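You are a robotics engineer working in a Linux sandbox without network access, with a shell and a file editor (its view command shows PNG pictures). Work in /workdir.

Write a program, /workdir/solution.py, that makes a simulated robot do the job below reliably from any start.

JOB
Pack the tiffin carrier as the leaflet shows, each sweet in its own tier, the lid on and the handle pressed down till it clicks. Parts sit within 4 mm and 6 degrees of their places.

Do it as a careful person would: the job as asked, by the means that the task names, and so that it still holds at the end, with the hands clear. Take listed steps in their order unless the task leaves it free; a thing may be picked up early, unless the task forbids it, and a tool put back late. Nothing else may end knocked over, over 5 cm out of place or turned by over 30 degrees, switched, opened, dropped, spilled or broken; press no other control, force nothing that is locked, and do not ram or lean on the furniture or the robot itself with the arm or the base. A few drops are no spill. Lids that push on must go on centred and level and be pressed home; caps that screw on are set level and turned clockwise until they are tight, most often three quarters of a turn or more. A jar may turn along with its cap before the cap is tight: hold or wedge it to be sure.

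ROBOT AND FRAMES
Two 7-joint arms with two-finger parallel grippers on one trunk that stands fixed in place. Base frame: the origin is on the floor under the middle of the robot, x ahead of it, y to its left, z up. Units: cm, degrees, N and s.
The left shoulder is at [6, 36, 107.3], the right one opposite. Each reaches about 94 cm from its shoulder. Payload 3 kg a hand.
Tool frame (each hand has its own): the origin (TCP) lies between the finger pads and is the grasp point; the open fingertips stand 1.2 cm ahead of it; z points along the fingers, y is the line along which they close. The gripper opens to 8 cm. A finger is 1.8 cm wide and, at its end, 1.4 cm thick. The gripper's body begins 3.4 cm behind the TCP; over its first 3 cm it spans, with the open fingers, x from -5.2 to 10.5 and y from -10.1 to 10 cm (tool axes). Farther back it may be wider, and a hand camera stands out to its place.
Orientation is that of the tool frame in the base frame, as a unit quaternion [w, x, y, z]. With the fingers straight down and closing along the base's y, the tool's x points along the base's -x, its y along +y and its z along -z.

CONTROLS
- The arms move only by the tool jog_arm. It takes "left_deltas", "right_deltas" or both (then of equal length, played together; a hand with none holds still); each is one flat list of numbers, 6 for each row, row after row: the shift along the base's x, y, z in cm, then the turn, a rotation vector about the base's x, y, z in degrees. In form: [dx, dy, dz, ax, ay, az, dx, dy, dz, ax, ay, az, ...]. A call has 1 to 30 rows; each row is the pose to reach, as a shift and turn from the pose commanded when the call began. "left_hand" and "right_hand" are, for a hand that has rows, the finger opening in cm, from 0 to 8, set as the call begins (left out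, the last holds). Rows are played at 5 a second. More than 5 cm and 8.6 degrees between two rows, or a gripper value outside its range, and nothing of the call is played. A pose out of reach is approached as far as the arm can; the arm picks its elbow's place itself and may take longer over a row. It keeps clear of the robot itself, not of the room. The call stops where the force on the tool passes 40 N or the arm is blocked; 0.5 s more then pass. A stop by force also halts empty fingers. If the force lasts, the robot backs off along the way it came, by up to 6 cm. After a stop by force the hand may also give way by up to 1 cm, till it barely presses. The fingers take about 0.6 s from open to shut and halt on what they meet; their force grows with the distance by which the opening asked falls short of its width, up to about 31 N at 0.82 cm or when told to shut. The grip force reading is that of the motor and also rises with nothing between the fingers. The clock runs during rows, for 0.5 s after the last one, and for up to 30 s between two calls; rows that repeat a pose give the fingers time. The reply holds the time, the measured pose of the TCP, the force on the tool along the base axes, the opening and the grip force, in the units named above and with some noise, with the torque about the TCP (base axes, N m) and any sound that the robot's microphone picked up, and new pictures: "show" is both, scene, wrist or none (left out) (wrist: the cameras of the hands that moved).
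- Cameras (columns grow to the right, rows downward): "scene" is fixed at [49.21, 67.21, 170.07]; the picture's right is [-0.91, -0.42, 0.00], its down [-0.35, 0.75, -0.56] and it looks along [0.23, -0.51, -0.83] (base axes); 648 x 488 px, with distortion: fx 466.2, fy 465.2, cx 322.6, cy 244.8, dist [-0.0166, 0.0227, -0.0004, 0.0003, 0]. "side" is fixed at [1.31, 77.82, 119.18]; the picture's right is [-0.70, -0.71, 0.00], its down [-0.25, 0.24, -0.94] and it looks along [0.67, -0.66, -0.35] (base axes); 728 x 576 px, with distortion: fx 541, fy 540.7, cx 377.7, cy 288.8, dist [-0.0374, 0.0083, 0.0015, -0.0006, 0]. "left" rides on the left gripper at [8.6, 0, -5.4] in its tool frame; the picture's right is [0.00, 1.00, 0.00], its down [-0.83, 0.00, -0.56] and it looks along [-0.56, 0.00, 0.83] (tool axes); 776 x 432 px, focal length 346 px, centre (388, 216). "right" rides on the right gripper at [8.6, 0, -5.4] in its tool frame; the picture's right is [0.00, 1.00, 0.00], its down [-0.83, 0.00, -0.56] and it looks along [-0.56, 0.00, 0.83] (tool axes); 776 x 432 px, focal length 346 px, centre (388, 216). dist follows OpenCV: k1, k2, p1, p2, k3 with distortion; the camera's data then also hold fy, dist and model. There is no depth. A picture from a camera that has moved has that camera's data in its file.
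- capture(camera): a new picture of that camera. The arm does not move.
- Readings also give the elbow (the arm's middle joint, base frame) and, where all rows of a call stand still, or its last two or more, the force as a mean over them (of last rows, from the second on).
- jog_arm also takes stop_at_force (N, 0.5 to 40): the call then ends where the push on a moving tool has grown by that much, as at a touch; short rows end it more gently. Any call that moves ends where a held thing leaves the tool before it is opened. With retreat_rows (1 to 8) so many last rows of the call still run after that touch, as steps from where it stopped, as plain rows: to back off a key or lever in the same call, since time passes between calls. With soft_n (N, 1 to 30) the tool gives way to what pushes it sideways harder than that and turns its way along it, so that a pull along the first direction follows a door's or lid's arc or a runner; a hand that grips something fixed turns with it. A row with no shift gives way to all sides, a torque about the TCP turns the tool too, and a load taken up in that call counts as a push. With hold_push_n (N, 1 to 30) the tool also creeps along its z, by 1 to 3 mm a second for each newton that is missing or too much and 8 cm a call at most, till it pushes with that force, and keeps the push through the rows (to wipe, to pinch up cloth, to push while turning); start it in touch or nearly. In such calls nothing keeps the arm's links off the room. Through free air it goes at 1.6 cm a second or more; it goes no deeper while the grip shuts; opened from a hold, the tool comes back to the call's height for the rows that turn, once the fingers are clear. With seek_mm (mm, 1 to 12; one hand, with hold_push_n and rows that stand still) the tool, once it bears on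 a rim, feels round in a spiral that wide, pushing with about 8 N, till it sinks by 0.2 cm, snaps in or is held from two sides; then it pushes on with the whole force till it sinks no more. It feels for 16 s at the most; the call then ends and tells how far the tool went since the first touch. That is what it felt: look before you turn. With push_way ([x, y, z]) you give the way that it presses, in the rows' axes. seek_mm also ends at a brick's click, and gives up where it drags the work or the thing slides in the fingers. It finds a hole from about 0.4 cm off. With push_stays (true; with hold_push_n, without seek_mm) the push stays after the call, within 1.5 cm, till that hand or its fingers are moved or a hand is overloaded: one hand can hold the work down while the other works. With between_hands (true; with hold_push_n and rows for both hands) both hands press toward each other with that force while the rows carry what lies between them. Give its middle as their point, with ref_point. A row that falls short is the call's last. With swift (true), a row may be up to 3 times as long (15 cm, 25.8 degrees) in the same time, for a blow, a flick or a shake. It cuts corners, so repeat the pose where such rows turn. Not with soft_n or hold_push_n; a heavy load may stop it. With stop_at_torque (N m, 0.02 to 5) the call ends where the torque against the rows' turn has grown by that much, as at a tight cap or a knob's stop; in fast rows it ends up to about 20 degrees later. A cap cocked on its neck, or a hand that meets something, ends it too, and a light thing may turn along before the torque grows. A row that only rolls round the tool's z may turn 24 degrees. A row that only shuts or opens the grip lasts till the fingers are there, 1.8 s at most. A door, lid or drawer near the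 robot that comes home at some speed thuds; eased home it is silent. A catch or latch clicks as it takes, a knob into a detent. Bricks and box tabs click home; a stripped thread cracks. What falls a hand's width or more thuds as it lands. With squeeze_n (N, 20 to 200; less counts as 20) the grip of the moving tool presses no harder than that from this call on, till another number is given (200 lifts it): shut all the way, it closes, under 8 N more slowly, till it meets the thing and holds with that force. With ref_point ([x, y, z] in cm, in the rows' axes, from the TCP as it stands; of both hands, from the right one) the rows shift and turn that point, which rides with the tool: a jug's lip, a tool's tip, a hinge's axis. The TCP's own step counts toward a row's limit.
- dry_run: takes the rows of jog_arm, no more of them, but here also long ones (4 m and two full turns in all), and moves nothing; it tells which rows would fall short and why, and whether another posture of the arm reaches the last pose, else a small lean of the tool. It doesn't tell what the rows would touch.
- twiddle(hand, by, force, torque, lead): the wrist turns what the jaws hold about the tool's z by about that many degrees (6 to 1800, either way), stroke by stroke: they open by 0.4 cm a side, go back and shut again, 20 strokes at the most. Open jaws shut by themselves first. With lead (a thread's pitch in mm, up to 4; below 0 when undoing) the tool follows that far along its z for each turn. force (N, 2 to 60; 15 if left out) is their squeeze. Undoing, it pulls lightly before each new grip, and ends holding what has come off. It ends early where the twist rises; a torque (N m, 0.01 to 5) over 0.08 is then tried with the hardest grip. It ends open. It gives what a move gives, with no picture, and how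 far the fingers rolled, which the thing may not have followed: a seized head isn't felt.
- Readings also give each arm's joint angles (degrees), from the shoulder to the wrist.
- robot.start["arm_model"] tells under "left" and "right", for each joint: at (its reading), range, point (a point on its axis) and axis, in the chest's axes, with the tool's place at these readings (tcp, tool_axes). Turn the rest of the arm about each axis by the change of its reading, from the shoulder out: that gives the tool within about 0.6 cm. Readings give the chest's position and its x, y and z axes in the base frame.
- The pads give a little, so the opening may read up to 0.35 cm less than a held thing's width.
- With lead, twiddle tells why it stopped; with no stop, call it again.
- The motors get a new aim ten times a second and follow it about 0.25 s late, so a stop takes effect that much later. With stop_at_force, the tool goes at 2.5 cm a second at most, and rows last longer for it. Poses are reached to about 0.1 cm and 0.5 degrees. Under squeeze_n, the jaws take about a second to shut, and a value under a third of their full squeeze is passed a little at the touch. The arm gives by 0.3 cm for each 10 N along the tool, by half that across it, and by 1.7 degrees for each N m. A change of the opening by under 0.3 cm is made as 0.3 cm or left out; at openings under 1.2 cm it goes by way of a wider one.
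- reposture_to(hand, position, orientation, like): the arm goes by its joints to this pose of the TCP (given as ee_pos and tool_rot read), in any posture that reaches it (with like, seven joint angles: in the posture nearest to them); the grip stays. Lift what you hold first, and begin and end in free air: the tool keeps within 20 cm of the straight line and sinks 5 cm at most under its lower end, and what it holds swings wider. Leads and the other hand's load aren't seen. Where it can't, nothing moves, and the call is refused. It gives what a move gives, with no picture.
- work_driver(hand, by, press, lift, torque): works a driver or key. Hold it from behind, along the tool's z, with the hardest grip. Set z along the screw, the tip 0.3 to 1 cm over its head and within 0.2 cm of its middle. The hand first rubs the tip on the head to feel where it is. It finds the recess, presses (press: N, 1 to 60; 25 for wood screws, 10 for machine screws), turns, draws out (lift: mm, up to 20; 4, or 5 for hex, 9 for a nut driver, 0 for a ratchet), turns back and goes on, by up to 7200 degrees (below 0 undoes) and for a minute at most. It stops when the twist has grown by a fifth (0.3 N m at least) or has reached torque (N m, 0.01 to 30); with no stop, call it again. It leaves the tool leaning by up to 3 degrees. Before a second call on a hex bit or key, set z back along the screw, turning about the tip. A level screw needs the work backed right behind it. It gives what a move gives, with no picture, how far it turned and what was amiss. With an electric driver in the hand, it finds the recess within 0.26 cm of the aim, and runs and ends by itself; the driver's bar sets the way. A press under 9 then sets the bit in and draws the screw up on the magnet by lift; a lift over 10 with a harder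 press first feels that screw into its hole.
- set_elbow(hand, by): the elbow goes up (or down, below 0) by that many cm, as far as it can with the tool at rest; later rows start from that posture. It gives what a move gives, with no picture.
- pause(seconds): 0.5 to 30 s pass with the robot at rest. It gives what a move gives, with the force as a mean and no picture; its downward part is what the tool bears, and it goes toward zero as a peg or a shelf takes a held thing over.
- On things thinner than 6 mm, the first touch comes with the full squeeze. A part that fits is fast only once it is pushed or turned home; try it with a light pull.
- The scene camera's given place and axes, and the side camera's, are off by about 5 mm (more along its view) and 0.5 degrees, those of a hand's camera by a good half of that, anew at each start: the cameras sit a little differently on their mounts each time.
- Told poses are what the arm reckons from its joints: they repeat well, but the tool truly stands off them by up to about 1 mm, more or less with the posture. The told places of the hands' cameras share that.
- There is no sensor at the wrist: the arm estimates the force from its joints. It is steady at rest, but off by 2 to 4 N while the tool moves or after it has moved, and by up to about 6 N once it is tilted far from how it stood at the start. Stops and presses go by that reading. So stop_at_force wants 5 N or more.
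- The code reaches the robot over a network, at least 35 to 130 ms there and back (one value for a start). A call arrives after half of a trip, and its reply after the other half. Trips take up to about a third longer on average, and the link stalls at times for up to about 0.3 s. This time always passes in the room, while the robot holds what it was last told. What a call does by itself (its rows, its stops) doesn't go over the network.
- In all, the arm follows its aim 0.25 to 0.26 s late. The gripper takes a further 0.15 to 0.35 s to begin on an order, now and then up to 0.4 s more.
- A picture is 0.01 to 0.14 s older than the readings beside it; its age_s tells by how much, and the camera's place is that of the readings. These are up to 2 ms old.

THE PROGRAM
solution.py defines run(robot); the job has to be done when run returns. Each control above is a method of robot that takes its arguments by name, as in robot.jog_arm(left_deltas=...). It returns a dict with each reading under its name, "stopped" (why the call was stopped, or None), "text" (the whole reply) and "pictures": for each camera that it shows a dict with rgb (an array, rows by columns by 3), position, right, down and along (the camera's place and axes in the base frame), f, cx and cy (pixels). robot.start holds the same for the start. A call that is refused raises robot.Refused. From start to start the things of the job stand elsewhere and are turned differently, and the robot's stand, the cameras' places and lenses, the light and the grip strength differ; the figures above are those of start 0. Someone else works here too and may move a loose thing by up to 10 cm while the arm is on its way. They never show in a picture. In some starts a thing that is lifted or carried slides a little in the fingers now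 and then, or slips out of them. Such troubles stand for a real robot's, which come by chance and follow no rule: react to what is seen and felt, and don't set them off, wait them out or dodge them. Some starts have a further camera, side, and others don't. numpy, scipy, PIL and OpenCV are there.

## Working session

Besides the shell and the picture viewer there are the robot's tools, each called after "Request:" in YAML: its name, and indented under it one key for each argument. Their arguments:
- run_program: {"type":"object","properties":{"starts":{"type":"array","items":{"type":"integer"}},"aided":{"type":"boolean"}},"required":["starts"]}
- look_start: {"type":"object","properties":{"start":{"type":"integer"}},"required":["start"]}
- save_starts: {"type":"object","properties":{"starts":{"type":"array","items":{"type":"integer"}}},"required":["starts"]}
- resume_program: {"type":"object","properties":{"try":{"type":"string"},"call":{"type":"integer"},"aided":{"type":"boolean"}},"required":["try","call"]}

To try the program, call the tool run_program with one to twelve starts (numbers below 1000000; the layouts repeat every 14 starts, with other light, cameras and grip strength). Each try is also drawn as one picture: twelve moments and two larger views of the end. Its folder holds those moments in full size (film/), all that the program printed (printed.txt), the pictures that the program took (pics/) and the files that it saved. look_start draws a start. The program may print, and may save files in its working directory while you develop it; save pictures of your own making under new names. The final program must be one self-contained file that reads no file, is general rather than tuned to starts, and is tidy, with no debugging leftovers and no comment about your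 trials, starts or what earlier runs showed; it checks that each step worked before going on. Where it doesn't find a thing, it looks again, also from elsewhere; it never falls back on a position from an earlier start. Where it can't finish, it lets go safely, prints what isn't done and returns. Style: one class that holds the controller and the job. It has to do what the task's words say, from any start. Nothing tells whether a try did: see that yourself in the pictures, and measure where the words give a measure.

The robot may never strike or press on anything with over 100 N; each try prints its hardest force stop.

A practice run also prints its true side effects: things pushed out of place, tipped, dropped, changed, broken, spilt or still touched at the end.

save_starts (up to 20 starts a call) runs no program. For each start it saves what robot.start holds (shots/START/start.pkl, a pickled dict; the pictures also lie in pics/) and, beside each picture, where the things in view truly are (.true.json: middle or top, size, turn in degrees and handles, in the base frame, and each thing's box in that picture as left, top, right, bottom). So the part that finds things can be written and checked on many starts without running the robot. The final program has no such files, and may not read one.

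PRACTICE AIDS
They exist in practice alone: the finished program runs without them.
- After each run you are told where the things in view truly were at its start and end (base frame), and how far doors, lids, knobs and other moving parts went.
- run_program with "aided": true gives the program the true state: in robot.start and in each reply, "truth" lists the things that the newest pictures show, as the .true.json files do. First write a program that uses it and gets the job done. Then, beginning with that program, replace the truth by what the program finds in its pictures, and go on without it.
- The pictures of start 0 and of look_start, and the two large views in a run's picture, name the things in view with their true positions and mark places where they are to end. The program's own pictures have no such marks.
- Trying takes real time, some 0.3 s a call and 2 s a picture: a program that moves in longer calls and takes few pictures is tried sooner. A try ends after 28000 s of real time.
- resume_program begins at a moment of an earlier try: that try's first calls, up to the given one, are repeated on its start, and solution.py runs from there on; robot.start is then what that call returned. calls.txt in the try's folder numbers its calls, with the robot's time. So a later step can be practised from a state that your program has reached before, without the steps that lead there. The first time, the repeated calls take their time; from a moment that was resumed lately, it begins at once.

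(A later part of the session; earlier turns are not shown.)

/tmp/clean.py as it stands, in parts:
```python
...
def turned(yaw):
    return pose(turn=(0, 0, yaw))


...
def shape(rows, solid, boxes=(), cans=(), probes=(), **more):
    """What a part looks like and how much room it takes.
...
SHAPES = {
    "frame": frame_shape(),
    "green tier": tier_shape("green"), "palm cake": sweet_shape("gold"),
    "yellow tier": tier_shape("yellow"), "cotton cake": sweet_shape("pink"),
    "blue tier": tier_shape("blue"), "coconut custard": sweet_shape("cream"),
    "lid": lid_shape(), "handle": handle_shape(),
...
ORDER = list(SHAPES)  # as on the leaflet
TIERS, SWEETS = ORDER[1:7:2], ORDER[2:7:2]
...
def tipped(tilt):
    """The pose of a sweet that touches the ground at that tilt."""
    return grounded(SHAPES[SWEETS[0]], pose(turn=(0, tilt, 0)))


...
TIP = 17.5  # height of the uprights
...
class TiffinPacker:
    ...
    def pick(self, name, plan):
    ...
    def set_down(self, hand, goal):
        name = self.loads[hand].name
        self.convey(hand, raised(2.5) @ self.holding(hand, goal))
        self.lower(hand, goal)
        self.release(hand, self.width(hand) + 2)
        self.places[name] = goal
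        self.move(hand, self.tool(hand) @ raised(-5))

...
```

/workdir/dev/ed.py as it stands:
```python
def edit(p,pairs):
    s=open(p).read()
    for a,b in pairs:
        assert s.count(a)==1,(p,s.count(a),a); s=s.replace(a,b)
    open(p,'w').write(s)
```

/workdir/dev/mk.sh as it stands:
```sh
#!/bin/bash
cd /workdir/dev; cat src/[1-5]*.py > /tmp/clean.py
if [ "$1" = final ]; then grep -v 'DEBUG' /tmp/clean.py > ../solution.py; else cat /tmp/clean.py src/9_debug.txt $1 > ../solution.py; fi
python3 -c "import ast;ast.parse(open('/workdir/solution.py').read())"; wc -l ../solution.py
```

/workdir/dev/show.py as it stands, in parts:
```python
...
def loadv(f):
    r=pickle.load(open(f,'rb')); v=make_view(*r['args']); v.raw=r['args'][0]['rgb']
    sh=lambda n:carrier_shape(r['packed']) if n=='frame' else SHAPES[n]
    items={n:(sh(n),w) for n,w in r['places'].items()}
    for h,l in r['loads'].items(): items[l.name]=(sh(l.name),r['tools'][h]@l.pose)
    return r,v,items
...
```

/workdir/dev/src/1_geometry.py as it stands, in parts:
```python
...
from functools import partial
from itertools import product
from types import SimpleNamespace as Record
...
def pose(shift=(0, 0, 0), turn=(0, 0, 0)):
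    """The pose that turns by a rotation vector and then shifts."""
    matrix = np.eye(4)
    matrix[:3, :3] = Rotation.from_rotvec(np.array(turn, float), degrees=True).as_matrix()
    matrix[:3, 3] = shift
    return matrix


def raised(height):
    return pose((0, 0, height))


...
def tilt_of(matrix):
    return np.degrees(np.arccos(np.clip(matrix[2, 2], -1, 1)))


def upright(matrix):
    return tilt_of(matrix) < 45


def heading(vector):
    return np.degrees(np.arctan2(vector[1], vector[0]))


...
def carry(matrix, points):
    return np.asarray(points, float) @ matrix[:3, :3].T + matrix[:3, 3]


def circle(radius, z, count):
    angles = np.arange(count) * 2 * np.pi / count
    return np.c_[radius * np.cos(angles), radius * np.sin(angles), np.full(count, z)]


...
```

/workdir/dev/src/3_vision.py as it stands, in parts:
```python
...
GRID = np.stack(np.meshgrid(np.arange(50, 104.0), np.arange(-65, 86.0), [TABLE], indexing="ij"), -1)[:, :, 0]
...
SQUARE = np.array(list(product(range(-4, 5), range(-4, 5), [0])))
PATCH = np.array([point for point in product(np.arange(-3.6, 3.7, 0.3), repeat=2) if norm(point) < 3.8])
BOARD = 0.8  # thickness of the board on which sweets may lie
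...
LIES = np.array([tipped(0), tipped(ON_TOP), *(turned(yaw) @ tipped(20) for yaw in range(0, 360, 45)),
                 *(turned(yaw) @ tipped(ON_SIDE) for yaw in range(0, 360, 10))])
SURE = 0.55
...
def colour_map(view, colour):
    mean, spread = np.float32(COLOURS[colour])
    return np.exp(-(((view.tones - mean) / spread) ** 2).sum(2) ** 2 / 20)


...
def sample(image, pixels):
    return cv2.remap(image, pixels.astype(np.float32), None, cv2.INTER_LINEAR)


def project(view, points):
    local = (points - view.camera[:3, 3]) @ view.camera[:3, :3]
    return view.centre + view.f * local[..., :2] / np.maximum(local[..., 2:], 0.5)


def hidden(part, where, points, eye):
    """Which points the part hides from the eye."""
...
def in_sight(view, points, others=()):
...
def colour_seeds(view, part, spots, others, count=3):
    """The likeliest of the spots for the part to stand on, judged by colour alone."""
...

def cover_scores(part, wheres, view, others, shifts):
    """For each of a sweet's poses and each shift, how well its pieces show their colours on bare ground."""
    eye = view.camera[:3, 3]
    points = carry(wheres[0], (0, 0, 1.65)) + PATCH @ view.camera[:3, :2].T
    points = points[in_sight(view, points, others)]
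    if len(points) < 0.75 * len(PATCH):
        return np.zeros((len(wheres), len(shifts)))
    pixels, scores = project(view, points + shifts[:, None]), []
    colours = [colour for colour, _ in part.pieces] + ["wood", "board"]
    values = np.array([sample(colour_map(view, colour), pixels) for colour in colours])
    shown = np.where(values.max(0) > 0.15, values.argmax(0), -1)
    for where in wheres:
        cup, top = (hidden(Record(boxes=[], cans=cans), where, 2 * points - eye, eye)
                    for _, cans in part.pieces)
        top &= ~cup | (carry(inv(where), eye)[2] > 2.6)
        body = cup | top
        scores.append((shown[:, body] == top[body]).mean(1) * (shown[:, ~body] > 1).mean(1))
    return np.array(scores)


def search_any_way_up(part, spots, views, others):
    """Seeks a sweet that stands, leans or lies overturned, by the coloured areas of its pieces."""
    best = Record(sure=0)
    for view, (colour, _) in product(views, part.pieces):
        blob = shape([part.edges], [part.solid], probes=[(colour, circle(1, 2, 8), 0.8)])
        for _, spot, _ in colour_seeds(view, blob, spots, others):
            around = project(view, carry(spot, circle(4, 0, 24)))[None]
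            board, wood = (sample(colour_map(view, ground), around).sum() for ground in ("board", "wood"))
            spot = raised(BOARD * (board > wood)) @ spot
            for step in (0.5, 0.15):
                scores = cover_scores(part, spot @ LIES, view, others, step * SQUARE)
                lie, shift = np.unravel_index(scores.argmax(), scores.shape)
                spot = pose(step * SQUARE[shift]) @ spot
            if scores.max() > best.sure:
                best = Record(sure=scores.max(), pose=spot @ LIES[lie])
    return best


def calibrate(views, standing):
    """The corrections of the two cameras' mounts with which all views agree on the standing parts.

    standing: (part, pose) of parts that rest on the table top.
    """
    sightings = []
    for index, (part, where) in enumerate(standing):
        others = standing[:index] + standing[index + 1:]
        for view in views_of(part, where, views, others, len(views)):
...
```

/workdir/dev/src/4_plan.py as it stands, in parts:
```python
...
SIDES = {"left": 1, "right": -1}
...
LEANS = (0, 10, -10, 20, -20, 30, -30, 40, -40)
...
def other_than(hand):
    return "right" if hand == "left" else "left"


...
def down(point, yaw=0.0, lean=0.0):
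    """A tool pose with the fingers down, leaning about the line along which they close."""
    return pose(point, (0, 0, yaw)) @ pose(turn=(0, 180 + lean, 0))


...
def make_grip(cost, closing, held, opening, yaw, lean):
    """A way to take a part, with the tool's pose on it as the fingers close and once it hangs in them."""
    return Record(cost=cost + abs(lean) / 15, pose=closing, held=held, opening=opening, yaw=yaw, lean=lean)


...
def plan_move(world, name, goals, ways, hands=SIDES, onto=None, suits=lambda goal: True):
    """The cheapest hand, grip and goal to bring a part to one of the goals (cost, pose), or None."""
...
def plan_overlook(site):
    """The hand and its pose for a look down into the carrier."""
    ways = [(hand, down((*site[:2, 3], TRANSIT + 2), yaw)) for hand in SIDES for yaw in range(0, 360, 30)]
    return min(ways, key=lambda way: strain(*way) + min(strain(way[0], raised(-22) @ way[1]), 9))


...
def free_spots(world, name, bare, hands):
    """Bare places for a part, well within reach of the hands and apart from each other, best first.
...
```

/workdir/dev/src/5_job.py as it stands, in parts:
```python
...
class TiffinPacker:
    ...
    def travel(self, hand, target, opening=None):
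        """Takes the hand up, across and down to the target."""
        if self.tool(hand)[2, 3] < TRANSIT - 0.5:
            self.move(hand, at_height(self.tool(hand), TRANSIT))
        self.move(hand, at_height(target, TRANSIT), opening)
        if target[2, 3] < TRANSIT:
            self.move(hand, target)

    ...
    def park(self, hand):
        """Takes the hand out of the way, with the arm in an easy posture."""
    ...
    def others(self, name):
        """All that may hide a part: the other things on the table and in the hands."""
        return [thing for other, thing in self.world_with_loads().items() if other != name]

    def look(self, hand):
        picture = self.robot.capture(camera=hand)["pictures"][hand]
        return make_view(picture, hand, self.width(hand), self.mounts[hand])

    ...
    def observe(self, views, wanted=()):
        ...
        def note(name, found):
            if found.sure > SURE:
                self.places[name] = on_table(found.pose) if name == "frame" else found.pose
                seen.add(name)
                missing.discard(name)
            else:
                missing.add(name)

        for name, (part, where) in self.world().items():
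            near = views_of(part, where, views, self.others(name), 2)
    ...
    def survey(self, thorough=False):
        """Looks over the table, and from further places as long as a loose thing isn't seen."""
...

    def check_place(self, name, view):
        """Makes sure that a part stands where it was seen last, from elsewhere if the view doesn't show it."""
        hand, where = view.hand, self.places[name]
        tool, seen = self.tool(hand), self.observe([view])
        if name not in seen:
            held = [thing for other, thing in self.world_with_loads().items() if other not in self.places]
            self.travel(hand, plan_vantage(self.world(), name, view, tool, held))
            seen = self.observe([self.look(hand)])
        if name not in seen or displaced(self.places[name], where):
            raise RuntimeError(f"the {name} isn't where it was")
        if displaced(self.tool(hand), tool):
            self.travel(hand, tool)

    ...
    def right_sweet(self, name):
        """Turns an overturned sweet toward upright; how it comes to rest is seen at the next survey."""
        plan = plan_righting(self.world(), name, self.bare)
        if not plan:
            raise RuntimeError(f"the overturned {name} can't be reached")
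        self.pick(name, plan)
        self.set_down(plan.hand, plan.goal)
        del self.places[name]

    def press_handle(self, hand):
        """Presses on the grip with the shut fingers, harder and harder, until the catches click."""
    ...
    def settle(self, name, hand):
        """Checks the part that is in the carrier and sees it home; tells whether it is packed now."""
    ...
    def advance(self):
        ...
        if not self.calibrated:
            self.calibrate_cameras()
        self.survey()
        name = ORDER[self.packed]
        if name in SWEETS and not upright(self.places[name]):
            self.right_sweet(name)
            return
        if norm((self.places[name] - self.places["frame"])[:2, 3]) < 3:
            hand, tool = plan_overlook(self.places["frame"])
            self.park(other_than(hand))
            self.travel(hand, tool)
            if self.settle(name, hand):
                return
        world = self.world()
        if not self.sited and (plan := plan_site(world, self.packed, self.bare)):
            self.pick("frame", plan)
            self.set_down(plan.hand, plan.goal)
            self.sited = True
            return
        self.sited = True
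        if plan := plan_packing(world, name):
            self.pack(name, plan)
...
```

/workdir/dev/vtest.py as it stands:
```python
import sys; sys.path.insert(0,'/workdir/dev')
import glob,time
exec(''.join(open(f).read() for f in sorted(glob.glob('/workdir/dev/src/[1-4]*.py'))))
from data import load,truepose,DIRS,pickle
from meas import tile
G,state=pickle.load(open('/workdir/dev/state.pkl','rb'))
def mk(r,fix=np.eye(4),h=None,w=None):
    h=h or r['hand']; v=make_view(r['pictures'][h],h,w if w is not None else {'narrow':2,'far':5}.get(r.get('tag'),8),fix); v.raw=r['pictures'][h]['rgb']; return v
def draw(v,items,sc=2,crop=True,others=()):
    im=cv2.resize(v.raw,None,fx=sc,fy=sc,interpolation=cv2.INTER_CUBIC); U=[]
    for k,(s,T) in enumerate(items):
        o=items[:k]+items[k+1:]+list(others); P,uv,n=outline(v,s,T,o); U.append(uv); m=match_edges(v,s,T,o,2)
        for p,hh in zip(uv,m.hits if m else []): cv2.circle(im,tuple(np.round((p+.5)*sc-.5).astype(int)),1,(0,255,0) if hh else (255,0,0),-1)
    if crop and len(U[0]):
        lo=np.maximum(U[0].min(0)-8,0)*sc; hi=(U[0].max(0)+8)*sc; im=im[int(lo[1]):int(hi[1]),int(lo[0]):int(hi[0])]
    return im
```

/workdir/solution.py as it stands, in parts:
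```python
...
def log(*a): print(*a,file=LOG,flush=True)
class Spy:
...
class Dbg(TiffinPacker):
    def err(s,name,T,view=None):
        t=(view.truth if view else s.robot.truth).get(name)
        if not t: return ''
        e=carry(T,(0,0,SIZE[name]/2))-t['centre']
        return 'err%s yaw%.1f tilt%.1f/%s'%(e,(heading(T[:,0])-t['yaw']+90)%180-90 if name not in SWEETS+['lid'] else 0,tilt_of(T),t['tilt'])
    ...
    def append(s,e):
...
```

```bash
cd /workdir/dev; cat crops.py show.py t17.py t18.py t19.sh; ls ../runs/048_start6/ | grep pkl | tr '\n' ' '
```

```text
import sys; sys.path.insert(0,'/workdir/dev')
from show import *
ims=[]; name=sys.argv[2]
for n in sys.argv[3:]:
    r,v,items=loadv('/workdir/runs/%s/v%03d.pkl'%(sys.argv[1],int(n)))
    t=r['truth'].get(name)
    if not t: continue
    c=np.array(t['centre']); p=project(v,c[None])[0]; s=int(4.2*v.f/norm(c-v.camera[:3,3]))
    im=cv2.getRectSubPix(v.raw,(2*s,2*s),tuple(map(float,p))); ims.append(cv2.putText(cv2.resize(im,(200,200)),'%s t%s'%(n,t['tilt']),(2,14),0,.5,(255,255,0),1))
while len(ims)%7: ims.append(ims[0]*0)
cv2.imwrite('/tmp/m.png',np.vstack([np.hstack(ims[i:i+7]) for i in range(0,len(ims),7)])[...,::-1])
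from vtest import *
def loadv(f):
    r=pickle.load(open(f,'rb')); v=make_view(*r['args']); v.raw=r['args'][0]['rgb']
    sh=lambda n:carrier_shape(r['packed']) if n=='frame' else SHAPES[n]
    items={n:(sh(n),w) for n,w in r['places'].items()}
    for h,l in r['loads'].items(): items[l.name]=(sh(l.name),r['tools'][h]@l.pose)
    return r,v,items
if __name__=='__main__':
    ims=[]
    for a in sys.argv[2:]:
        f=glob.glob('/workdir/runs/%s*/v%03d.pkl'%(sys.argv[1],int(a)))[0]; r,v,items=loadv(f)
        ims.append(cv2.putText(draw(v,list(items.values()),1 if len(sys.argv)>4 else 2,False).copy(),a,(4,16),0,.6,(255,255,0),2))
    tile(ims,'/tmp/m.png',1560)
from show import *
RUN='/workdir/runs/047_start6/'
cases=[('palm cake',-45,(42,46,51,55,59,63,65)),('palm cake',None,(82,86,93,97,101)),('cotton cake',135,(126,130,138,142,146)),('coconut custard',-90,(169,173,176,180,184,188)),('coconut custard',None,range(212,233))]
ims=[]
for name,hd,ids in cases:
    for n in ids:
        f=RUN+'v%03d.pkl'%n
        if not glob.glob(f): continue
        r,v,items=loadv(f); t=r['truth'].get(name)
        if not t or t['centre'][2]>75: continue
        known=[x for k,x in items.items() if k!=name]
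        spots=GRID[GRID[...,0]>54.5]
        for _,w in known: spots=spots[norm(spots[:,:2]-w[:2,3],axis=1)>4.5]
        t0=time.time(); fd=search_any_way_up(SHAPES[name],spots,[v],known)
        s='%s %d d%.0f %.1fs sure %.2f'%(name[:6],n,norm(v.camera[:3,3]-t['centre']),time.time()-t0,fd.sure)
        if fd.sure: s+=' err %s tilt %.0f/%d head %.0f/%s'%((carry(fd.pose,(0,0,1.65))-t['centre']).round(1),tilt_of(fd.pose),t['tilt'],heading(fd.pose[:,2]),hd)
        print(s)
from show import *
import re
res=[]
for d in sorted(glob.glob('/workdir/runs/%s_start*'%sys.argv[1])):
    fs=sorted(glob.glob(d+'/v*.pkl'))
    for f in fs[6:]:
        r=pickle.load(open(f,'rb')); name=ORDER[min(r['packed'],8)]
        if name not in SWEETS or r['loads']: continue
        r,v,items=loadv(f); t=r['truth'].get(name)
        known=[x for k,x in items.items() if k!=name]; spots=GRID[GRID[...,0]>54.5]
        for _,w in known: spots=spots[norm(spots[:,:2]-w[:2,3],axis=1)>4.5]
        fd=search_any_way_up(SHAPES[name],spots,[v],known)
        if fd.sure and not upright(fd.pose):
            res.append(fd.sure)
            if fd.sure>0.55: print(f[14:],name,'%.2f'%fd.sure,fd.pose[:3,3].round(0),round(tilt_of(fd.pose)),t and (t['centre'],t['tilt']))
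        else: res.append(0)
print(len(res),np.sort(res)[-8:].round(2))
export OMP_NUM_THREADS=1; (python t18.py 045 > /tmp/a.txt 2>&1 &  python t18.py 037 > /tmp/b.txt 2>&1; python t17.py > /tmp/c.txt; wait); cat /tmp/a.txt /tmp/b.txt | cut -c1-110 | tail -14; grep -hv start /tmp/a.txt; python - <<'E'
import re
for l in open('/tmp/c.txt'):
    m=re.search(r'(\d+) d.*sure (\S+)(?: err \[(.*)\] tilt (\d+)/(\d+))?',l)
    bad=not m[3] or max(abs(float(x)) for x in m[3].split())>.45 or m[4]!=m[5]
    print(m[1]+':'+m[2]+('!'+l[l.find('err'):].strip())*bad,end=' ')
E
v003.pkl v005.pkl v007.pkl v009.pkl v012.pkl v015.pkl v017.pkl v019.pkl v021.pkl v023.pkl v026.pkl v029.pkl v033.pkl v035.pkl v040.pkl v047.pkl v049.pkl v051.pkl v053.pkl v056.pkl v059.pkl v063.pkl v065.pkl v070.pkl v073.pkl v076.pkl v086.pkl v088.pkl v090.pkl v092.pkl v094.pkl v097.pkl v100.pkl v105.pkl v110.pkl v112.pkl v114.pkl v116.pkl v119.pkl v122.pkl v126.pkl v129.pkl v131.pkl v133.pkl v135.pkl v138.pkl v141.pkl v146.pkl v151.pkl v153.pkl v155.pkl v157.pkl v160.pkl v163.pkl v167.pkl v170.pkl v172.pkl v174.pkl v176.pkl v179.pkl v182.pkl v187.pkl v192.pkl v194.pkl v196.pkl v198.pkl v200.pkl v203.pkl v207.pkl v210.pkl v212.pkl v214.pkl v216.pkl v219.pkl v222.pkl v227.pkl v232.pkl v234.pkl v236.pkl v238.pkl v240.pkl v243.pkl v247.pkl v249.pkl v257.pkl v268.pkl v270.pkl v272.pkl v274.pkl v277.pkl v280.pkl v285.pkl v288.pkl v290.pkl v292.pkl v294.pkl v297.pkl v300.pkl v304.pkl 
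```

```bash
cd /workdir/dev; OMP_NUM_THREADS=1 python3 crops.py 048_start6 "palm cake" 88 92 94 97 100 105 116 243 247 249 268 270 274 280 285 304; cp /tmp/m.png /tmp/a.png; python3 show.py 048_start6 285 304 94 262 257 268 2>&1 | tail -1; python3 show.py 048_start6 285 304 94 257 268
```

```text
IndexError: list index out of range
```

View /tmp/a.png

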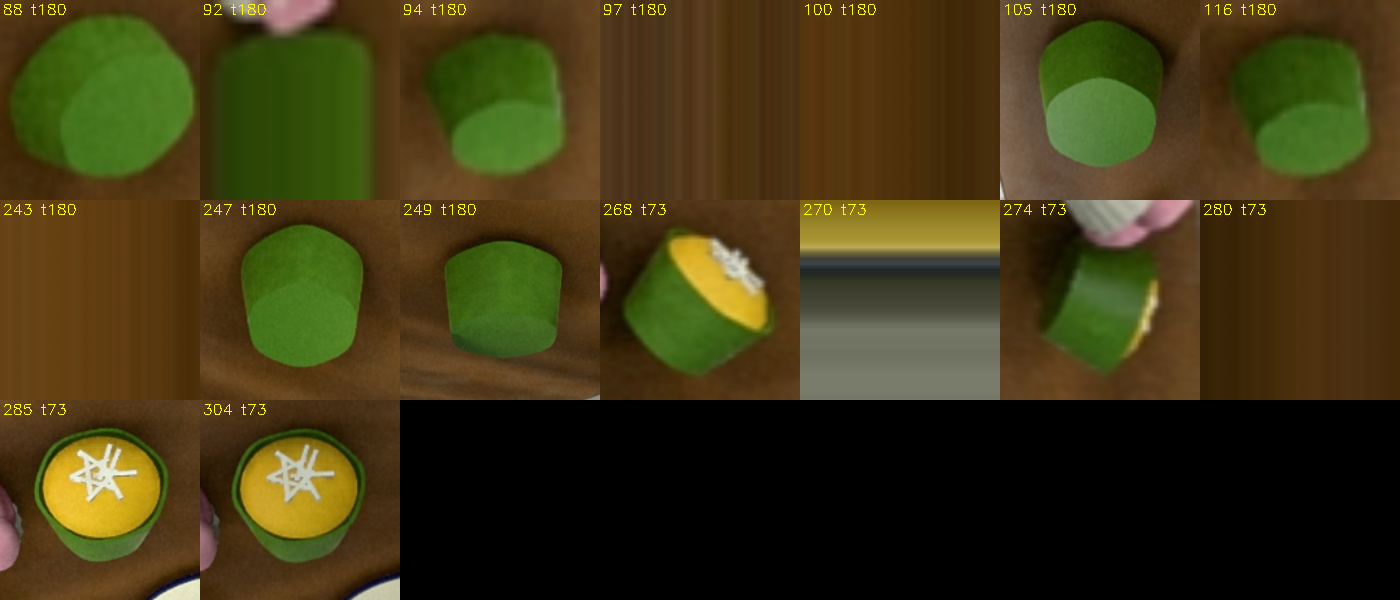

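View /tmp/m.png

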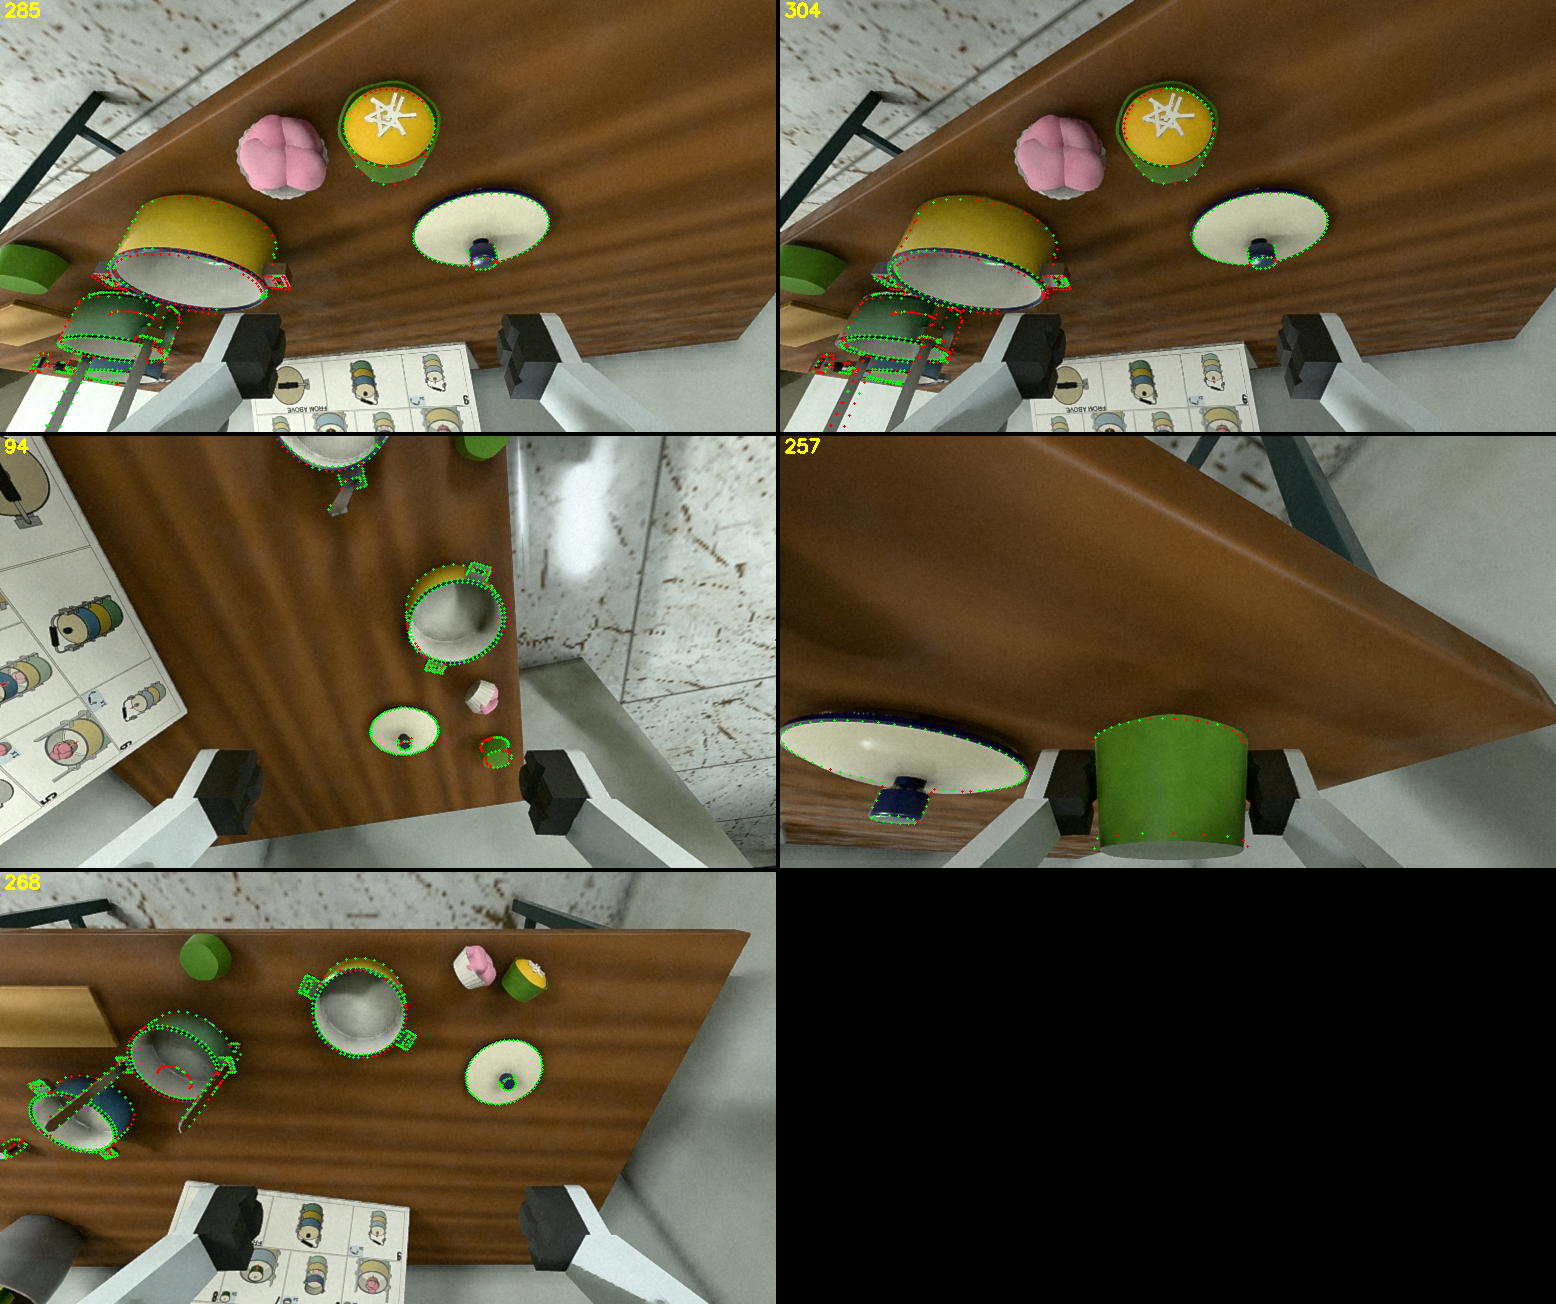

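```bash
cd /workdir/dev; python3 - <<'E'
from ed import edit
s=open('src/3_vision.py').read()
a=s.index('def cover_scores'); b=s.index('def calibrate(')
s=s[:a]+'''def cover_scores(part, wheres, view, others, shifts):
    """For each of a sweet's poses and each shift, how well its pieces show their colours on bare ground."""
    eye = view.camera[:3, 3]
    points = carry(wheres[0], (0, 0, 1.65)) + PATCH @ view.camera[:3, :2].T
    points = points[in_sight(view, points, others)]
    if len(points) < 0.75 * len(PATCH):
        return None
    pixels, scores = project(view, points + shifts[:, None]), []
    colours = [colour for colour, _ in part.pieces] + ["wood", "board"]
    values = np.array([sample(colour_map(view, colour), pixels) for colour in colours])
    shown = np.where(values.max(0) > 0.15, values.argmax(0), -1)
    for where in wheres:
        cup, top = (hidden(Record(boxes=[], cans=cans), where, 2 * points - eye, eye)
                    for _, cans in part.pieces)
        top &= ~cup | (carry(inv(where), eye)[2] > 2.6)
        body = cup | top
        scores.append((shown[:, body] == top[body]).mean(1) * (shown[:, ~body] > 1).mean(1))
    return scores


def best_cover(part, wheres, views, others):
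    """The one of a sweet's poses, shifted a little, that best explains the coloured areas in the views."""
    views = sorted(views, key=lambda view: norm((view.camera - wheres[0])[:2, 3]))
    for step in (0.5, 0.15):
        scores = (cover_scores(part, wheres, view, others, step * SQUARE) for view in views)
        scores = np.array(list(islice(filter(None, scores), 3)))
        if not len(scores):
            return Record(sure=0)
        lie, shift = np.unravel_index(scores.sum(0).argmax(), scores.shape[1:])
        wheres = pose(step * SQUARE[shift]) @ wheres
    return Record(sure=scores[:, lie, shift].mean(), pose=wheres[lie])


def search_any_way_up(part, spots, views, others):
    """Seeks a sweet that stands, leans or lies overturned, by the coloured areas of its pieces."""
    found = [Record(sure=0)]
    for view, (colour, _) in product(views, part.pieces):
        blob = shape([part.edges], [part.solid], probes=[(colour, circle(1, 2, 8), 0.8)])
        for _, spot, _ in colour_seeds(view, blob, spots, others):
            around = project(view, carry(spot, circle(4, 0, 24)))[None]
            board, wood = (sample(colour_map(view, ground), around).sum() for ground in ("board", "wood"))
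            wheres = raised(BOARD * (board > wood)) @ spot @ LIES
            if best_cover(part, wheres[:3], [view], others).sure > 0.3:
                found.append(best_cover(part, wheres, views, others))
    return max(found, key=lambda candidate: candidate.sure)


'''+s[b:]
s=s.replace('''            wheres = raised(BOARD * (board > wood)) @ spot @ LIES
            if best_cover(part, wheres[:3], [view], others).sure > 0.3:
                found.append(best_cover(part, wheres, views, others))
''','''            found.append(best_cover(part, raised(BOARD * (board > wood)) @ spot @ LIES, views, others))
''')
open('src/3_vision.py','w').write(s)
edit('src/1_geometry.py',[('from itertools import product','from itertools import islice, product')])
edit('src/5_job.py',[('''                missing.add(name)
            elif near:
''','''                note(name, best_cover(part, where[None], near, self.others(name)))
            elif near:
'''),
('''        """Turns an overturned sweet toward upright; how it comes to rest is seen at the next survey."""
        plan =''','''        """Turns an overturned sweet toward upright; how it comes to rest is seen at the next survey."""
        where = self.places.pop(name)
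        view = self.look(self.overlook(where))
        spots = GRID[norm((GRID - where[:3, 3])[..., :2], axis=2) < 6]
        found = search_any_way_up(SHAPES[name], spots, [view], self.others(name))
        if found.sure < SURE or upright(found.pose):
            raise RuntimeError(f"the {name} doesn't lie as it seemed to")
        self.places[name] = found.pose
        plan ='''),
('''            hand, tool = plan_overlook(self.places["frame"])
            self.park(other_than(hand))
            self.travel(hand, tool)
            if self.settle(name, hand):
                return
''','''            if self.settle(name, self.overlook(self.places["frame"])):
                return
'''),
('''    def check_place(self, name, view):''','''    def overlook(self, site):
        """Takes a hand to where its camera looks down on the site, and tells which."""
        hand, tool = plan_overlook(site)
        self.park(other_than(hand))
        self.travel(hand, tool, 8)
        return hand

    def check_place(self, name, view):''')])
edit('src/4_plan.py',[('for a look down into the carrier.','for a look down on the site.')])
E
./mk.sh
cat > t21.py <<'E'
from show import *
RUN='/workdir/runs/048_start6/'
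for name,ids in [('palm cake',(88,90,92,94)),('palm cake',(88,90)),('palm cake',(88,90,92,94,97,100)),('palm cake',(110,112,114,116)),('palm cake',(129,131,133,135)),('palm cake',(268,270)),('palm cake',(268,270,272,274,277,280)),('cotton cake',(268,270)),('cotton cake',(268,270,272,274,277,280)),('cotton cake',(88,90,92,94)),('coconut custard',(268,270,272,274,277,280))]:
    L=[loadv(RUN+'v%03d.pkl'%n) for n in ids]; r,v,items=L[-1]; t=[l[0]['truth'][name] for l in L if name in l[0]['truth']][0]
    known=[x for k,x in items.items() if k!=name and k not in SWEETS]; spots=GRID[GRID[...,0]>54.5]
    for _,w in known: spots=spots[norm(spots[:,:2]-w[:2,3],axis=1)>4.5]
    t0=time.time(); fd=search_any_way_up(SHAPES[name],spots,[l[1] for l in L],known)
    print(name,len(ids),'%.1fs sure %.2f'%(time.time()-t0,fd.sure),(carry(fd.pose,(0,0,1.65))-t['centre']).round(1),'tilt %.0f/%d head %.0f'%(tilt_of(fd.pose),t['tilt'],heading(fd.pose[:,2])))
r,v,items=loadv(RUN+'v280.pkl'); w=items['palm cake'][1]
for n in (285,304):
    r,v,items=loadv(RUN+'v%d.pkl'%n); fd=best_cover(SHAPES['palm cake'],w[None],[v],[x for k,x in items.items() if k not in SWEETS]); print(n,fd.sure,carry(fd.pose,(0,0,1.65))-r['truth']['palm cake']['centre'])
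E
OMP_NUM_THREADS=1 python3 t21.py
```

```text
1632 ../solution.py
palm cake 4 3.8s sure 0.76 [ 0.1 -0.2  0. ] tilt 180/180 head 0
palm cake 2 1.3s sure 0.76 [-0.4 -0.   0. ] tilt 180/180 head 0
palm cake 6 5.3s sure 0.76 [ 0.1 -0.2  0. ] tilt 180/180 head 0
palm cake 4 3.8s sure 0.76 [-0.2 -0.4  0. ] tilt 180/180 head 0
palm cake 4 4.3s sure 0.74 [0.1 0.1 0. ] tilt 180/180 head 0
palm cake 2 1.2s sure 0.77 [-0.  -0.1 -0. ] tilt 73/73 head 150
palm cake 6 5.7s sure 0.75 [ 0.1  0.  -0. ] tilt 73/73 head 150
cotton cake 2 0.8s sure 0.81 [0.1 0.1 0.1] tilt 73/73 head 130
cotton cake 6 5.8s sure 0.69 [0.1 0.1 0.1] tilt 73/73 head 130
cotton cake 4 2.4s sure 0.81 [-0.  -0.   0.1] tilt 73/73 head 120
coconut custard 6 5.8s sure 0.68 [ 0.2 -0.3  0. ] tilt 180/180 head 0
285 0.6703485754710913 [ 0.10056523  0.04193864 -0.00497718]
304 0.6658949128561322 [-0.04943477  0.19193864 -0.00497718]
```

```bash
cd /workdir/dev; cat > x_tip.txt <<'E'

class Tip(Dbg):
    done=()
    def tip(s,name,src,point,tilt):
        world=s.world(); rng=np.random.default_rng(int(s.robot.t))
        spots=[sp for h in SIDES for sp in free_spots(world,name,s.bare,{h:(64,99)})[:4]]
        ways=[make_grip(0,t,t,6.6,y,l) for y in (range(0,360,30) if src==0 else (0,180)) for l in (*LEANS[:8],45,50) for t in [inv(tipped(src))@down(point,y,l)]]
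        goals=[(c+rng.uniform(0,4),pose(sp,(0,0,y))@raised(.3)@tipped(tilt)@turned(k)) for c,sp in spots for y in range(0,360,45) for k in (range(0,360,30) if src==0 else (0,))]
        plan=plan_move(world,name,goals,ways)
        if not plan: log('NO TIP PLAN',name,src); return False
        s.pick(name,plan); s.set_down(plan.hand,plan.goal); del s.places[name]; s.survey(); log('TIPPED',name,tilt_of(s.places[name]),s.err(name,s.places[name])); return True
    def advance(s):
        name=ORDER[s.packed]
        if name in SWEETS and name not in s.done:
            s.done+=(name,); s.survey()
            if s.tip(name,0,(0,0,2.68),70) and (int(s.robot.start['left_ee_pos'][0]*100)+s.packed//2)%2: s.tip(name,73,(.4,0,2.6),145)
        super().advance()
def run(robot):
    global DEBUG
    DEBUG=job=Tip(Spy(robot))
    try: job.run()
    except Exception: log(traceback.format_exc()); print(traceback.format_exc()[-300:])
E
./mk.sh x_tip.txt; bash t19.sh 2>&1 | tail -12
```

```text
1654 ../solution.py
045_start102/v110.pkl palm cake 0.59 [75. 77. 74.] 73 ([62.1, 16.2, 74.6], 0)
195 [0.51 0.51 0.52 0.52 0.53 0.54 0.54 0.59]
037_start55/v068.pkl palm cake 0.63 [ 56. -13.  74.] 73 ([58.3, -25.1, 74.0], 13)
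037_start68/v142.pkl palm cake 0.58 [ 71. -13.  74.] 73 ([65.1, 27.8, 74.5], 0)
150 [0.52 0.52 0.53 0.53 0.54 0.54 0.58 0.63]
195 [0.51 0.51 0.52 0.52 0.53 0.54 0.54 0.59]
51:0.86 55:0.85 59:0.87 82:0.93 86:0.76 93:0.87 97:0.87 101:0.88 126:0.81!err [-0.1  0.5  0.1] tilt 73/73 head 160/135 130:0.81 138:0.86 142:0.86 146:0.85 169:0.66 173:0.85 176:0.71 180:0.87 184:0.76 188:0.86 213:0.89!err [-0.6  0.5  0. ] tilt 180/180 head 0/None 217:0.73 220:0.72 224:0.86 228:0.79 232:0.80 
```

Request:
run_program:
  starts: [106,107,108,109]
  aided: true

```text
start 106: the program ran to its end; ended at 1226 s after 830 calls; force stops 0; side effects: none; picture: runs/049_start106/film.png
truly, at the start (base frame, cm): tiffin frame middle [82.8, 16.9, 80.7], turned 146.0 degrees; green tiffin tier middle [79.8, 39.8, 74.6], turned 156.0 degrees; palm cake middle [60.3, 19.3, 73.6], turned 69.0 degrees; yellow tiffin tier middle [62.3, 35.6, 74.6], turned 101.0 degrees; cotton cake middle [58.8, 2.9, 74.1], turned -121.0 degrees; blue tiffin tier middle [81.5, -1.6, 74.6], turned -91.0 degrees; coconut custard middle [71.9, -25.2, 73.6], turned -157.0 degrees; tiffin lid middle [80.0, 57.0, 73.8], turned -109.0 degrees; tiffin handle middle [85.2, -22.1, 73.3], turned -116.0 degrees; sweets board middle [64.5, -5.0, 72.4], turned -90.0 degrees
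truly, at the end (base frame, cm): tiffin frame middle [75.1, 23.1, 80.7], turned -89.0 degrees; green tiffin tier middle [75.1, 23.1, 74.9], turned 91.0 degrees; palm cake middle [75.0, 23.1, 74.5], turned 79.0 degrees; yellow tiffin tier middle [75.2, 23.1, 79.7], turned 91.0 degrees; cotton cake middle [75.2, 23.0, 79.3], turned -8.0 degrees; blue tiffin tier middle [75.2, 23.2, 84.5], turned -89.0 degrees; coconut custard middle [75.1, 23.1, 84.1], turned -143.0 degrees; tiffin lid middle [75.2, 23.3, 88.3], turned -138.0 degrees; tiffin handle middle [75.1, 23.1, 91.5], turned -89.0 degrees
Trouble: the palm cake isn't where it was.
Trouble: the palm cake isn't where it was.
Trouble: the palm cake isn't where it was.
Trouble: the palm cake isn't where it was.
Trouble: the palm cake isn't where it was.
Trouble: the coconut custard slipped out of the fingers.
The carrier is packed and its handle has clicked.

start 107: the program ran to its end; ended at 896 s after 625 calls; force stops 0; side effects: none; picture: runs/049_start107/film.png
truly, at the start (base frame, cm): tiffin frame middle [81.2, 12.1, 80.7], turned -20.0 degrees; green tiffin tier middle [82.9, 48.9, 74.6], turned 53.0 degrees; palm cake middle [63.9, 4.4, 73.6], turned -104.0 degrees; yellow tiffin tier middle [64.2, 17.5, 74.6], turned 101.0 degrees; cotton cake middle [84.1, 28.1, 73.6], turned 39.0 degrees; blue tiffin tier middle [83.1, -6.7, 74.6], turned -175.0 degrees; coconut custard middle [57.5, -5.5, 73.6], turned -110.0 degrees; tiffin lid middle [64.9, 45.3, 73.8], turned -29.0 degrees; tiffin handle middle [78.1, -23.5, 73.3], turned -138.0 degrees; sweets board middle [64.5, -10.0, 72.4], turned -90.0 degrees
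truly, at the end (base frame, cm): tiffin frame middle [73.9, 68.0, 80.7], turned 89.0 degrees; green tiffin tier middle [73.9, 68.0, 74.9], turned 90.0 degrees; palm cake middle [73.9, 68.1, 74.5], turned 10.0 degrees; yellow tiffin tier middle [73.8, 68.1, 79.7], turned 89.0 degrees; cotton cake middle [73.9, 67.9, 79.3], turned -32.0 degrees; blue tiffin tier middle [73.8, 68.0, 84.5], turned -91.0 degrees; coconut custard middle [73.9, 67.9, 84.1], turned -69.0 degrees; tiffin lid middle [73.8, 68.0, 88.3], turned -15.0 degrees; tiffin handle middle [73.9, 68.0, 91.5], turned -91.0 degrees
Trouble: the palm cake isn't where it was.
The carrier is packed and its handle has clicked.

start 108: the program ran to its end; ended at 660 s after 427 calls; force stops 0; side effects: none; picture: runs/049_start108/film.png
truly, at the start (base frame, cm): tiffin frame middle [66.1, 7.8, 80.7], turned -154.0 degrees; green tiffin tier middle [85.9, 32.8, 74.6], turned -133.0 degrees; palm cake middle [67.2, -24.3, 74.4], turned -167.0 degrees; yellow tiffin tier middle [64.5, 30.7, 74.6], turned 106.0 degrees; cotton cake middle [80.6, 18.9, 73.6], turned -113.0 degrees; blue tiffin tier middle [86.2, -8.6, 74.6], turned 135.0 degrees; coconut custard middle [76.2, -26.5, 73.6], turned -65.0 degrees; tiffin lid middle [66.4, 51.5, 73.8], turned -4.0 degrees; tiffin handle middle [91.0, -28.6, 73.3], turned -147.0 degrees; sweets board middle [64.2, -14.9, 72.4], turned -87.0 degrees
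truly, at the end (base frame, cm): tiffin frame middle [63.9, 4.0, 80.7], turned -89.0 degrees; green tiffin tier middle [63.9, 4.0, 74.9], turned 91.0 degrees; palm cake middle [64.0, 4.1, 74.5], turned 136.0 degrees; yellow tiffin tier middle [63.9, 3.9, 79.7], turned 91.0 degrees; cotton cake middle [66.1, 33.5, 74.4], turned 116.0 degrees; blue tiffin tier middle [86.2, -8.6, 74.6], turned 135.0 degrees; coconut custard middle [76.2, -26.5, 73.6], turned -65.0 degrees; tiffin lid middle [66.4, 51.5, 73.8], turned -4.0 degrees; tiffin handle middle [91.0, -28.6, 73.3], turned -147.0 degrees
Trouble: the cotton cake isn't where it was.
Trouble: the cotton cake isn't where it was.
Trouble: the cotton cake isn't where it was.
Trouble: the cotton cake isn't where it was.
Trouble: the cotton cake isn't where it was.
Trouble: the cotton cake isn't where it was.
Trouble: the cotton cake isn't where it was.
Trouble: the cotton cake isn't where it was.
Trouble: the cotton cake isn't where it was.
Not packed: cotton cake, blue tier, coconut custard, lid, handle.

start 109: the program ran to its end; ended at 517 s after 312 calls; force stops 0; side effects: none; picture: runs/049_start109/film.png
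truly, at the start (base frame, cm): tiffin frame middle [75.6, 15.6, 80.7], turned -82.0 degrees; green tiffin tier middle [90.4, 23.9, 74.6], turned -93.0 degrees; palm cake middle [61.1, 2.8, 74.1], turned -87.0 degrees; yellow tiffin tier middle [67.6, 33.6, 74.6], turned 13.0 degrees; cotton cake middle [63.7, 18.6, 73.6], turned -6.0 degrees; blue tiffin tier middle [78.7, -9.1, 74.6], turned 177.0 degrees; coconut custard middle [77.0, 1.6, 73.6], turned 81.0 degrees; tiffin lid middle [77.7, 52.9, 73.8], turned -75.0 degrees; tiffin handle middle [76.9, -27.9, 73.3], turned 116.0 degrees; sweets board middle [64.5, -10.0, 72.4], turned -90.0 degrees
truly, at the end (base frame, cm): tiffin frame middle [65.1, 66.9, 80.7], turned -90.0 degrees; green tiffin tier middle [65.1, 67.0, 74.9], turned -90.0 degrees; palm cake middle [66.8, -40.8, 74.4], turned 61.0 degrees; yellow tiffin tier middle [67.6, 33.6, 74.6], turned 13.0 degrees; cotton cake middle [63.7, 18.6, 73.6], turned -6.0 degrees; blue tiffin tier middle [78.7, -9.1, 74.6], turned 177.0 degrees; coconut custard middle [77.0, 1.6, 73.6], turned 81.0 degrees; tiffin lid middle [77.7, 52.9, 73.8], turned -75.0 degrees; tiffin handle middle [76.9, -27.9, 73.3], turned 116.0 degrees
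Trouble: the palm cake isn't where it was.
Trouble: the palm cake isn't where it was.
Trouble: the palm cake isn't where it was.
Trouble: the palm cake isn't where it was.
Trouble: the palm cake isn't where it was.
Trouble: the palm cake isn't where it was.
Trouble: the palm cake isn't where it was.
Trouble: the palm cake isn't where it was.
Trouble: the palm cake isn't where it was.
Not packed: palm cake, yellow tier, cotton cake, blue tier, coconut custard, lid, handle.
```

```bash
cd /workdir/runs; for s in 106 108 109; do echo == $s; grep -v '^   c\|REPOST\|forces\|conveyed' 049_start$s/log.txt | awk '/TIPPED/{f=1} f' | grep -B5 -m3 "TROUBLE" | cut -c1-170; done; grep -h "TIP" 049*/log.txt
```

```text
== 106
  load c147 palm cake sup 0.60/0.60 n30 d [-0.   -0.    0.06] [-0.   0.   0.1] err[-0.26 -0.13 -0.1 ] yaw0.0 tilt179.8/179
  lowered [ 0.03 -0.03 -0.01]
PICK c164 palm cake right cost 5.7 lean -20 yaw 180 slant 0 from [ 68.15 -34.51  73.91] to [ 66.28 -35.72  72.45]
  obs c168 palm cake err[ 0.   -0.03 -0.  ] yaw0.0 tilt73.0/73  
  obs c170 palm cake err[ 3.72 52.01 -0.  ] yaw0.0 tilt73.0/73 MOVED ['palm cake 49.5'] 
TROUBLE c170 the palm cake isn't where it was
  obs c175 palm cake err[ 0.15  0.02 -0.  ] yaw0.0 tilt73.0/73 MOVED ['palm cake 49.4'] 
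PICK c178 palm cake right cost 5.3 lean -20 yaw 180 slant 0 from [ 68.15 -34.51  73.91] to [ 68.28 -37.72  72.45]
  obs c182 palm cake err[ 0.    0.02 -0.  ] yaw0.0 tilt73.0/73  MISS ['yellow tier']
  obs c184 palm cake err[ 3.72 51.51 -0.  ] yaw0.0 tilt73.0/73 MOVED ['palm cake 48.9'] MISS ['handle']
TROUBLE c184 the palm cake isn't where it was
  obs c189 palm cake err[ 0.15  0.02 -0.  ] yaw0.0 tilt73.0/73 MOVED ['palm cake 48.9'] 
PICK c192 palm cake right cost 5.3 lean -20 yaw 180 slant 0 from [ 68.15 -34.51  73.91] to [ 68.28 -37.72  72.45]
  obs c196 palm cake err[ 0.15  0.02 -0.  ] yaw0.0 tilt73.0/73  MISS ['yellow tier']
  obs c198 palm cake err[ 3.72 51.36 -0.  ] yaw0.0 tilt73.0/73 MOVED ['palm cake 48.8'] 
TROUBLE c198 the palm cake isn't where it was
== 108
  load c280 cotton cake sup 0.65/0.65 n40 d [ 0.01 -0.01  0.84] [ 0.  -0.5 -0. ] err[ 0.11 -0.03 -0.83] yaw0.0 tilt179.5/180
  lowered [-0.02 -0.05  0.02]
PICK c297 cotton cake left cost 5.4 lean -20 yaw 180 slant 0 from [64.9  32.26 73.91] to [68.28 34.72 72.45]
  obs c301 cotton cake err[ 0.01 -0.07 -0.  ] yaw0.0 tilt73.0/73  
  obs c303 cotton cake err[ 0.78  0.49 -0.11] yaw0.0 tilt0.6/73 MOVED ['cotton cake 2.8'] 
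TROUBLE c303 the cotton cake isn't where it was
  obs c309 cotton cake err[ 0.16  0.08 -0.  ] yaw0.0 tilt73.0/73 MOVED ['cotton cake 2.7'] 
PICK c312 cotton cake left cost 5.4 lean -20 yaw 180 slant 0 from [64.9  32.41 73.91] to [68.28 34.72 72.45]
  obs c316 cotton cake err[ 0.01 -0.07 -0.  ] yaw0.0 tilt73.0/73  
  obs c318 cotton cake err[-1.06 -0.65 -0.66] yaw0.0 tilt29.2/73 MOVED ['cotton cake 1.7'] 
TROUBLE c318 the cotton cake isn't where it was
  obs c324 cotton cake err[ 0.16  0.08 -0.  ] yaw0.0 tilt73.0/73 MOVED ['cotton cake 1.7'] 
PICK c327 cotton cake left cost 5.4 lean -20 yaw 180 slant 0 from [64.9  32.41 73.91] to [68.28 34.72 72.45]
  obs c331 cotton cake err[ 0.01 -0.07 -0.  ] yaw0.0 tilt73.0/73  
  obs c333 cotton cake err[ 0.77  0.46 -0.17] yaw0.0 tilt1.5/73 MOVED ['cotton cake 2.9'] 
TROUBLE c333 the cotton cake isn't where it was
== 109
  load c162 palm cake sup 0.61/0.61 n28 d [-0. -0.  0.] [-0.1 -0.   0.1] err[-0.49 -0.31  0.03] yaw0.0 tilt179.8/180
  lowered [-0.09 -0.03  0.05]
PICK c181 palm cake right cost 5.7 lean -20 yaw 180 slant 0 from [ 65.76 -39.55  73.91] to [ 66.28 -37.72  72.45]
  obs c185 palm cake err[-0.02 -0.11 -0.  ] yaw0.0 tilt73.0/73  MISS ['yellow tier']
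  obs c187 palm cake err[ 0.73 -0.48  0.22] yaw0.0 tilt39.1/73 MOVED ['palm cake 1.6'] 
TROUBLE c187 the palm cake isn't where it was
  obs c193 palm cake err[ 0.2  -0.2  -0.75] yaw0.0 tilt180.0/73 MOVED ['palm cake 2.1'] 
PICK c196 palm cake right cost 5.5 lean -20 yaw 180 slant 0 from [ 65.86 -39.4   73.91] to [ 66.28 -38.72  72.45]
  obs c200 palm cake err[ 0.23  0.19 -0.  ] yaw0.0 tilt73.0/73  
  obs c202 palm cake err[ 0.5  -0.47  0.08] yaw0.0 tilt40.2/73 MOVED ['palm cake 1.4'] 
TROUBLE c202 the palm cake isn't where it was
  obs c208 palm cake err[ 0.05 -0.2  -0.75] yaw0.0 tilt180.0/73 MOVED ['palm cake 2.2'] 
PICK c211 palm cake right cost 5.6 lean -20 yaw 180 slant 0 from [ 65.71 -39.55  73.91] to [ 67.28 -40.72  72.45]
  obs c215 palm cake err[ 0.23  0.34 -0.  ] yaw0.0 tilt73.0/73 MOVED ['yellow tier 2.8'] 
  obs c217 palm cake err[ 0.65 -0.58  0.15] yaw0.0 tilt39.0/73 MOVED ['palm cake 1.7'] 
TROUBLE c217 the palm cake isn't where it was
TIPPED palm cake 73.00000000000001 err[ 0.1  -0.07  0.1 ] yaw0.0 tilt73.0/73
TIPPED palm cake 180.0 err[0.05 0.75 0.05] yaw0.0 tilt180.0/180
TIPPED cotton cake 73.00000000000001 err[0.   0.03 0.1 ] yaw0.0 tilt73.0/73
TIPPED coconut custard 73.00000000000001 err[0.02 0.04 0.1 ] yaw0.0 tilt73.0/73
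TIPPED coconut custard 180.0 err[-0.15  0.1   0.05] yaw0.0 tilt180.0/180
TIPPED palm cake 73.00000000000001 err[ 0.18 -0.09  0.1 ] yaw0.0 tilt73.0/73
TIPPED cotton cake 73.00000000000001 err[-0.11 -0.13  0.1 ] yaw0.0 tilt73.0/73
TIPPED cotton cake 180.0 
TIPPED coconut custard 73.00000000000001 err[-0.2  -0.03  0.1 ] yaw0.0 tilt73.0/73
TIPPED palm cake 73.00000000000001 err[0.02 0.04 0.1 ] yaw0.0 tilt73.0/73
TIPPED cotton cake 73.00000000000001 err[ 0.12  0.04 -0.  ] yaw0.0 tilt73.0/73
TIPPED cotton cake 180.0 
TIPPED palm cake 73.00000000000001 err[-0.3   0.17  0.1 ] yaw0.0 tilt73.0/73
TIPPED palm cake 180.0 err[-0.5   0.1   0.05] yaw0.0 tilt180.0/180
```

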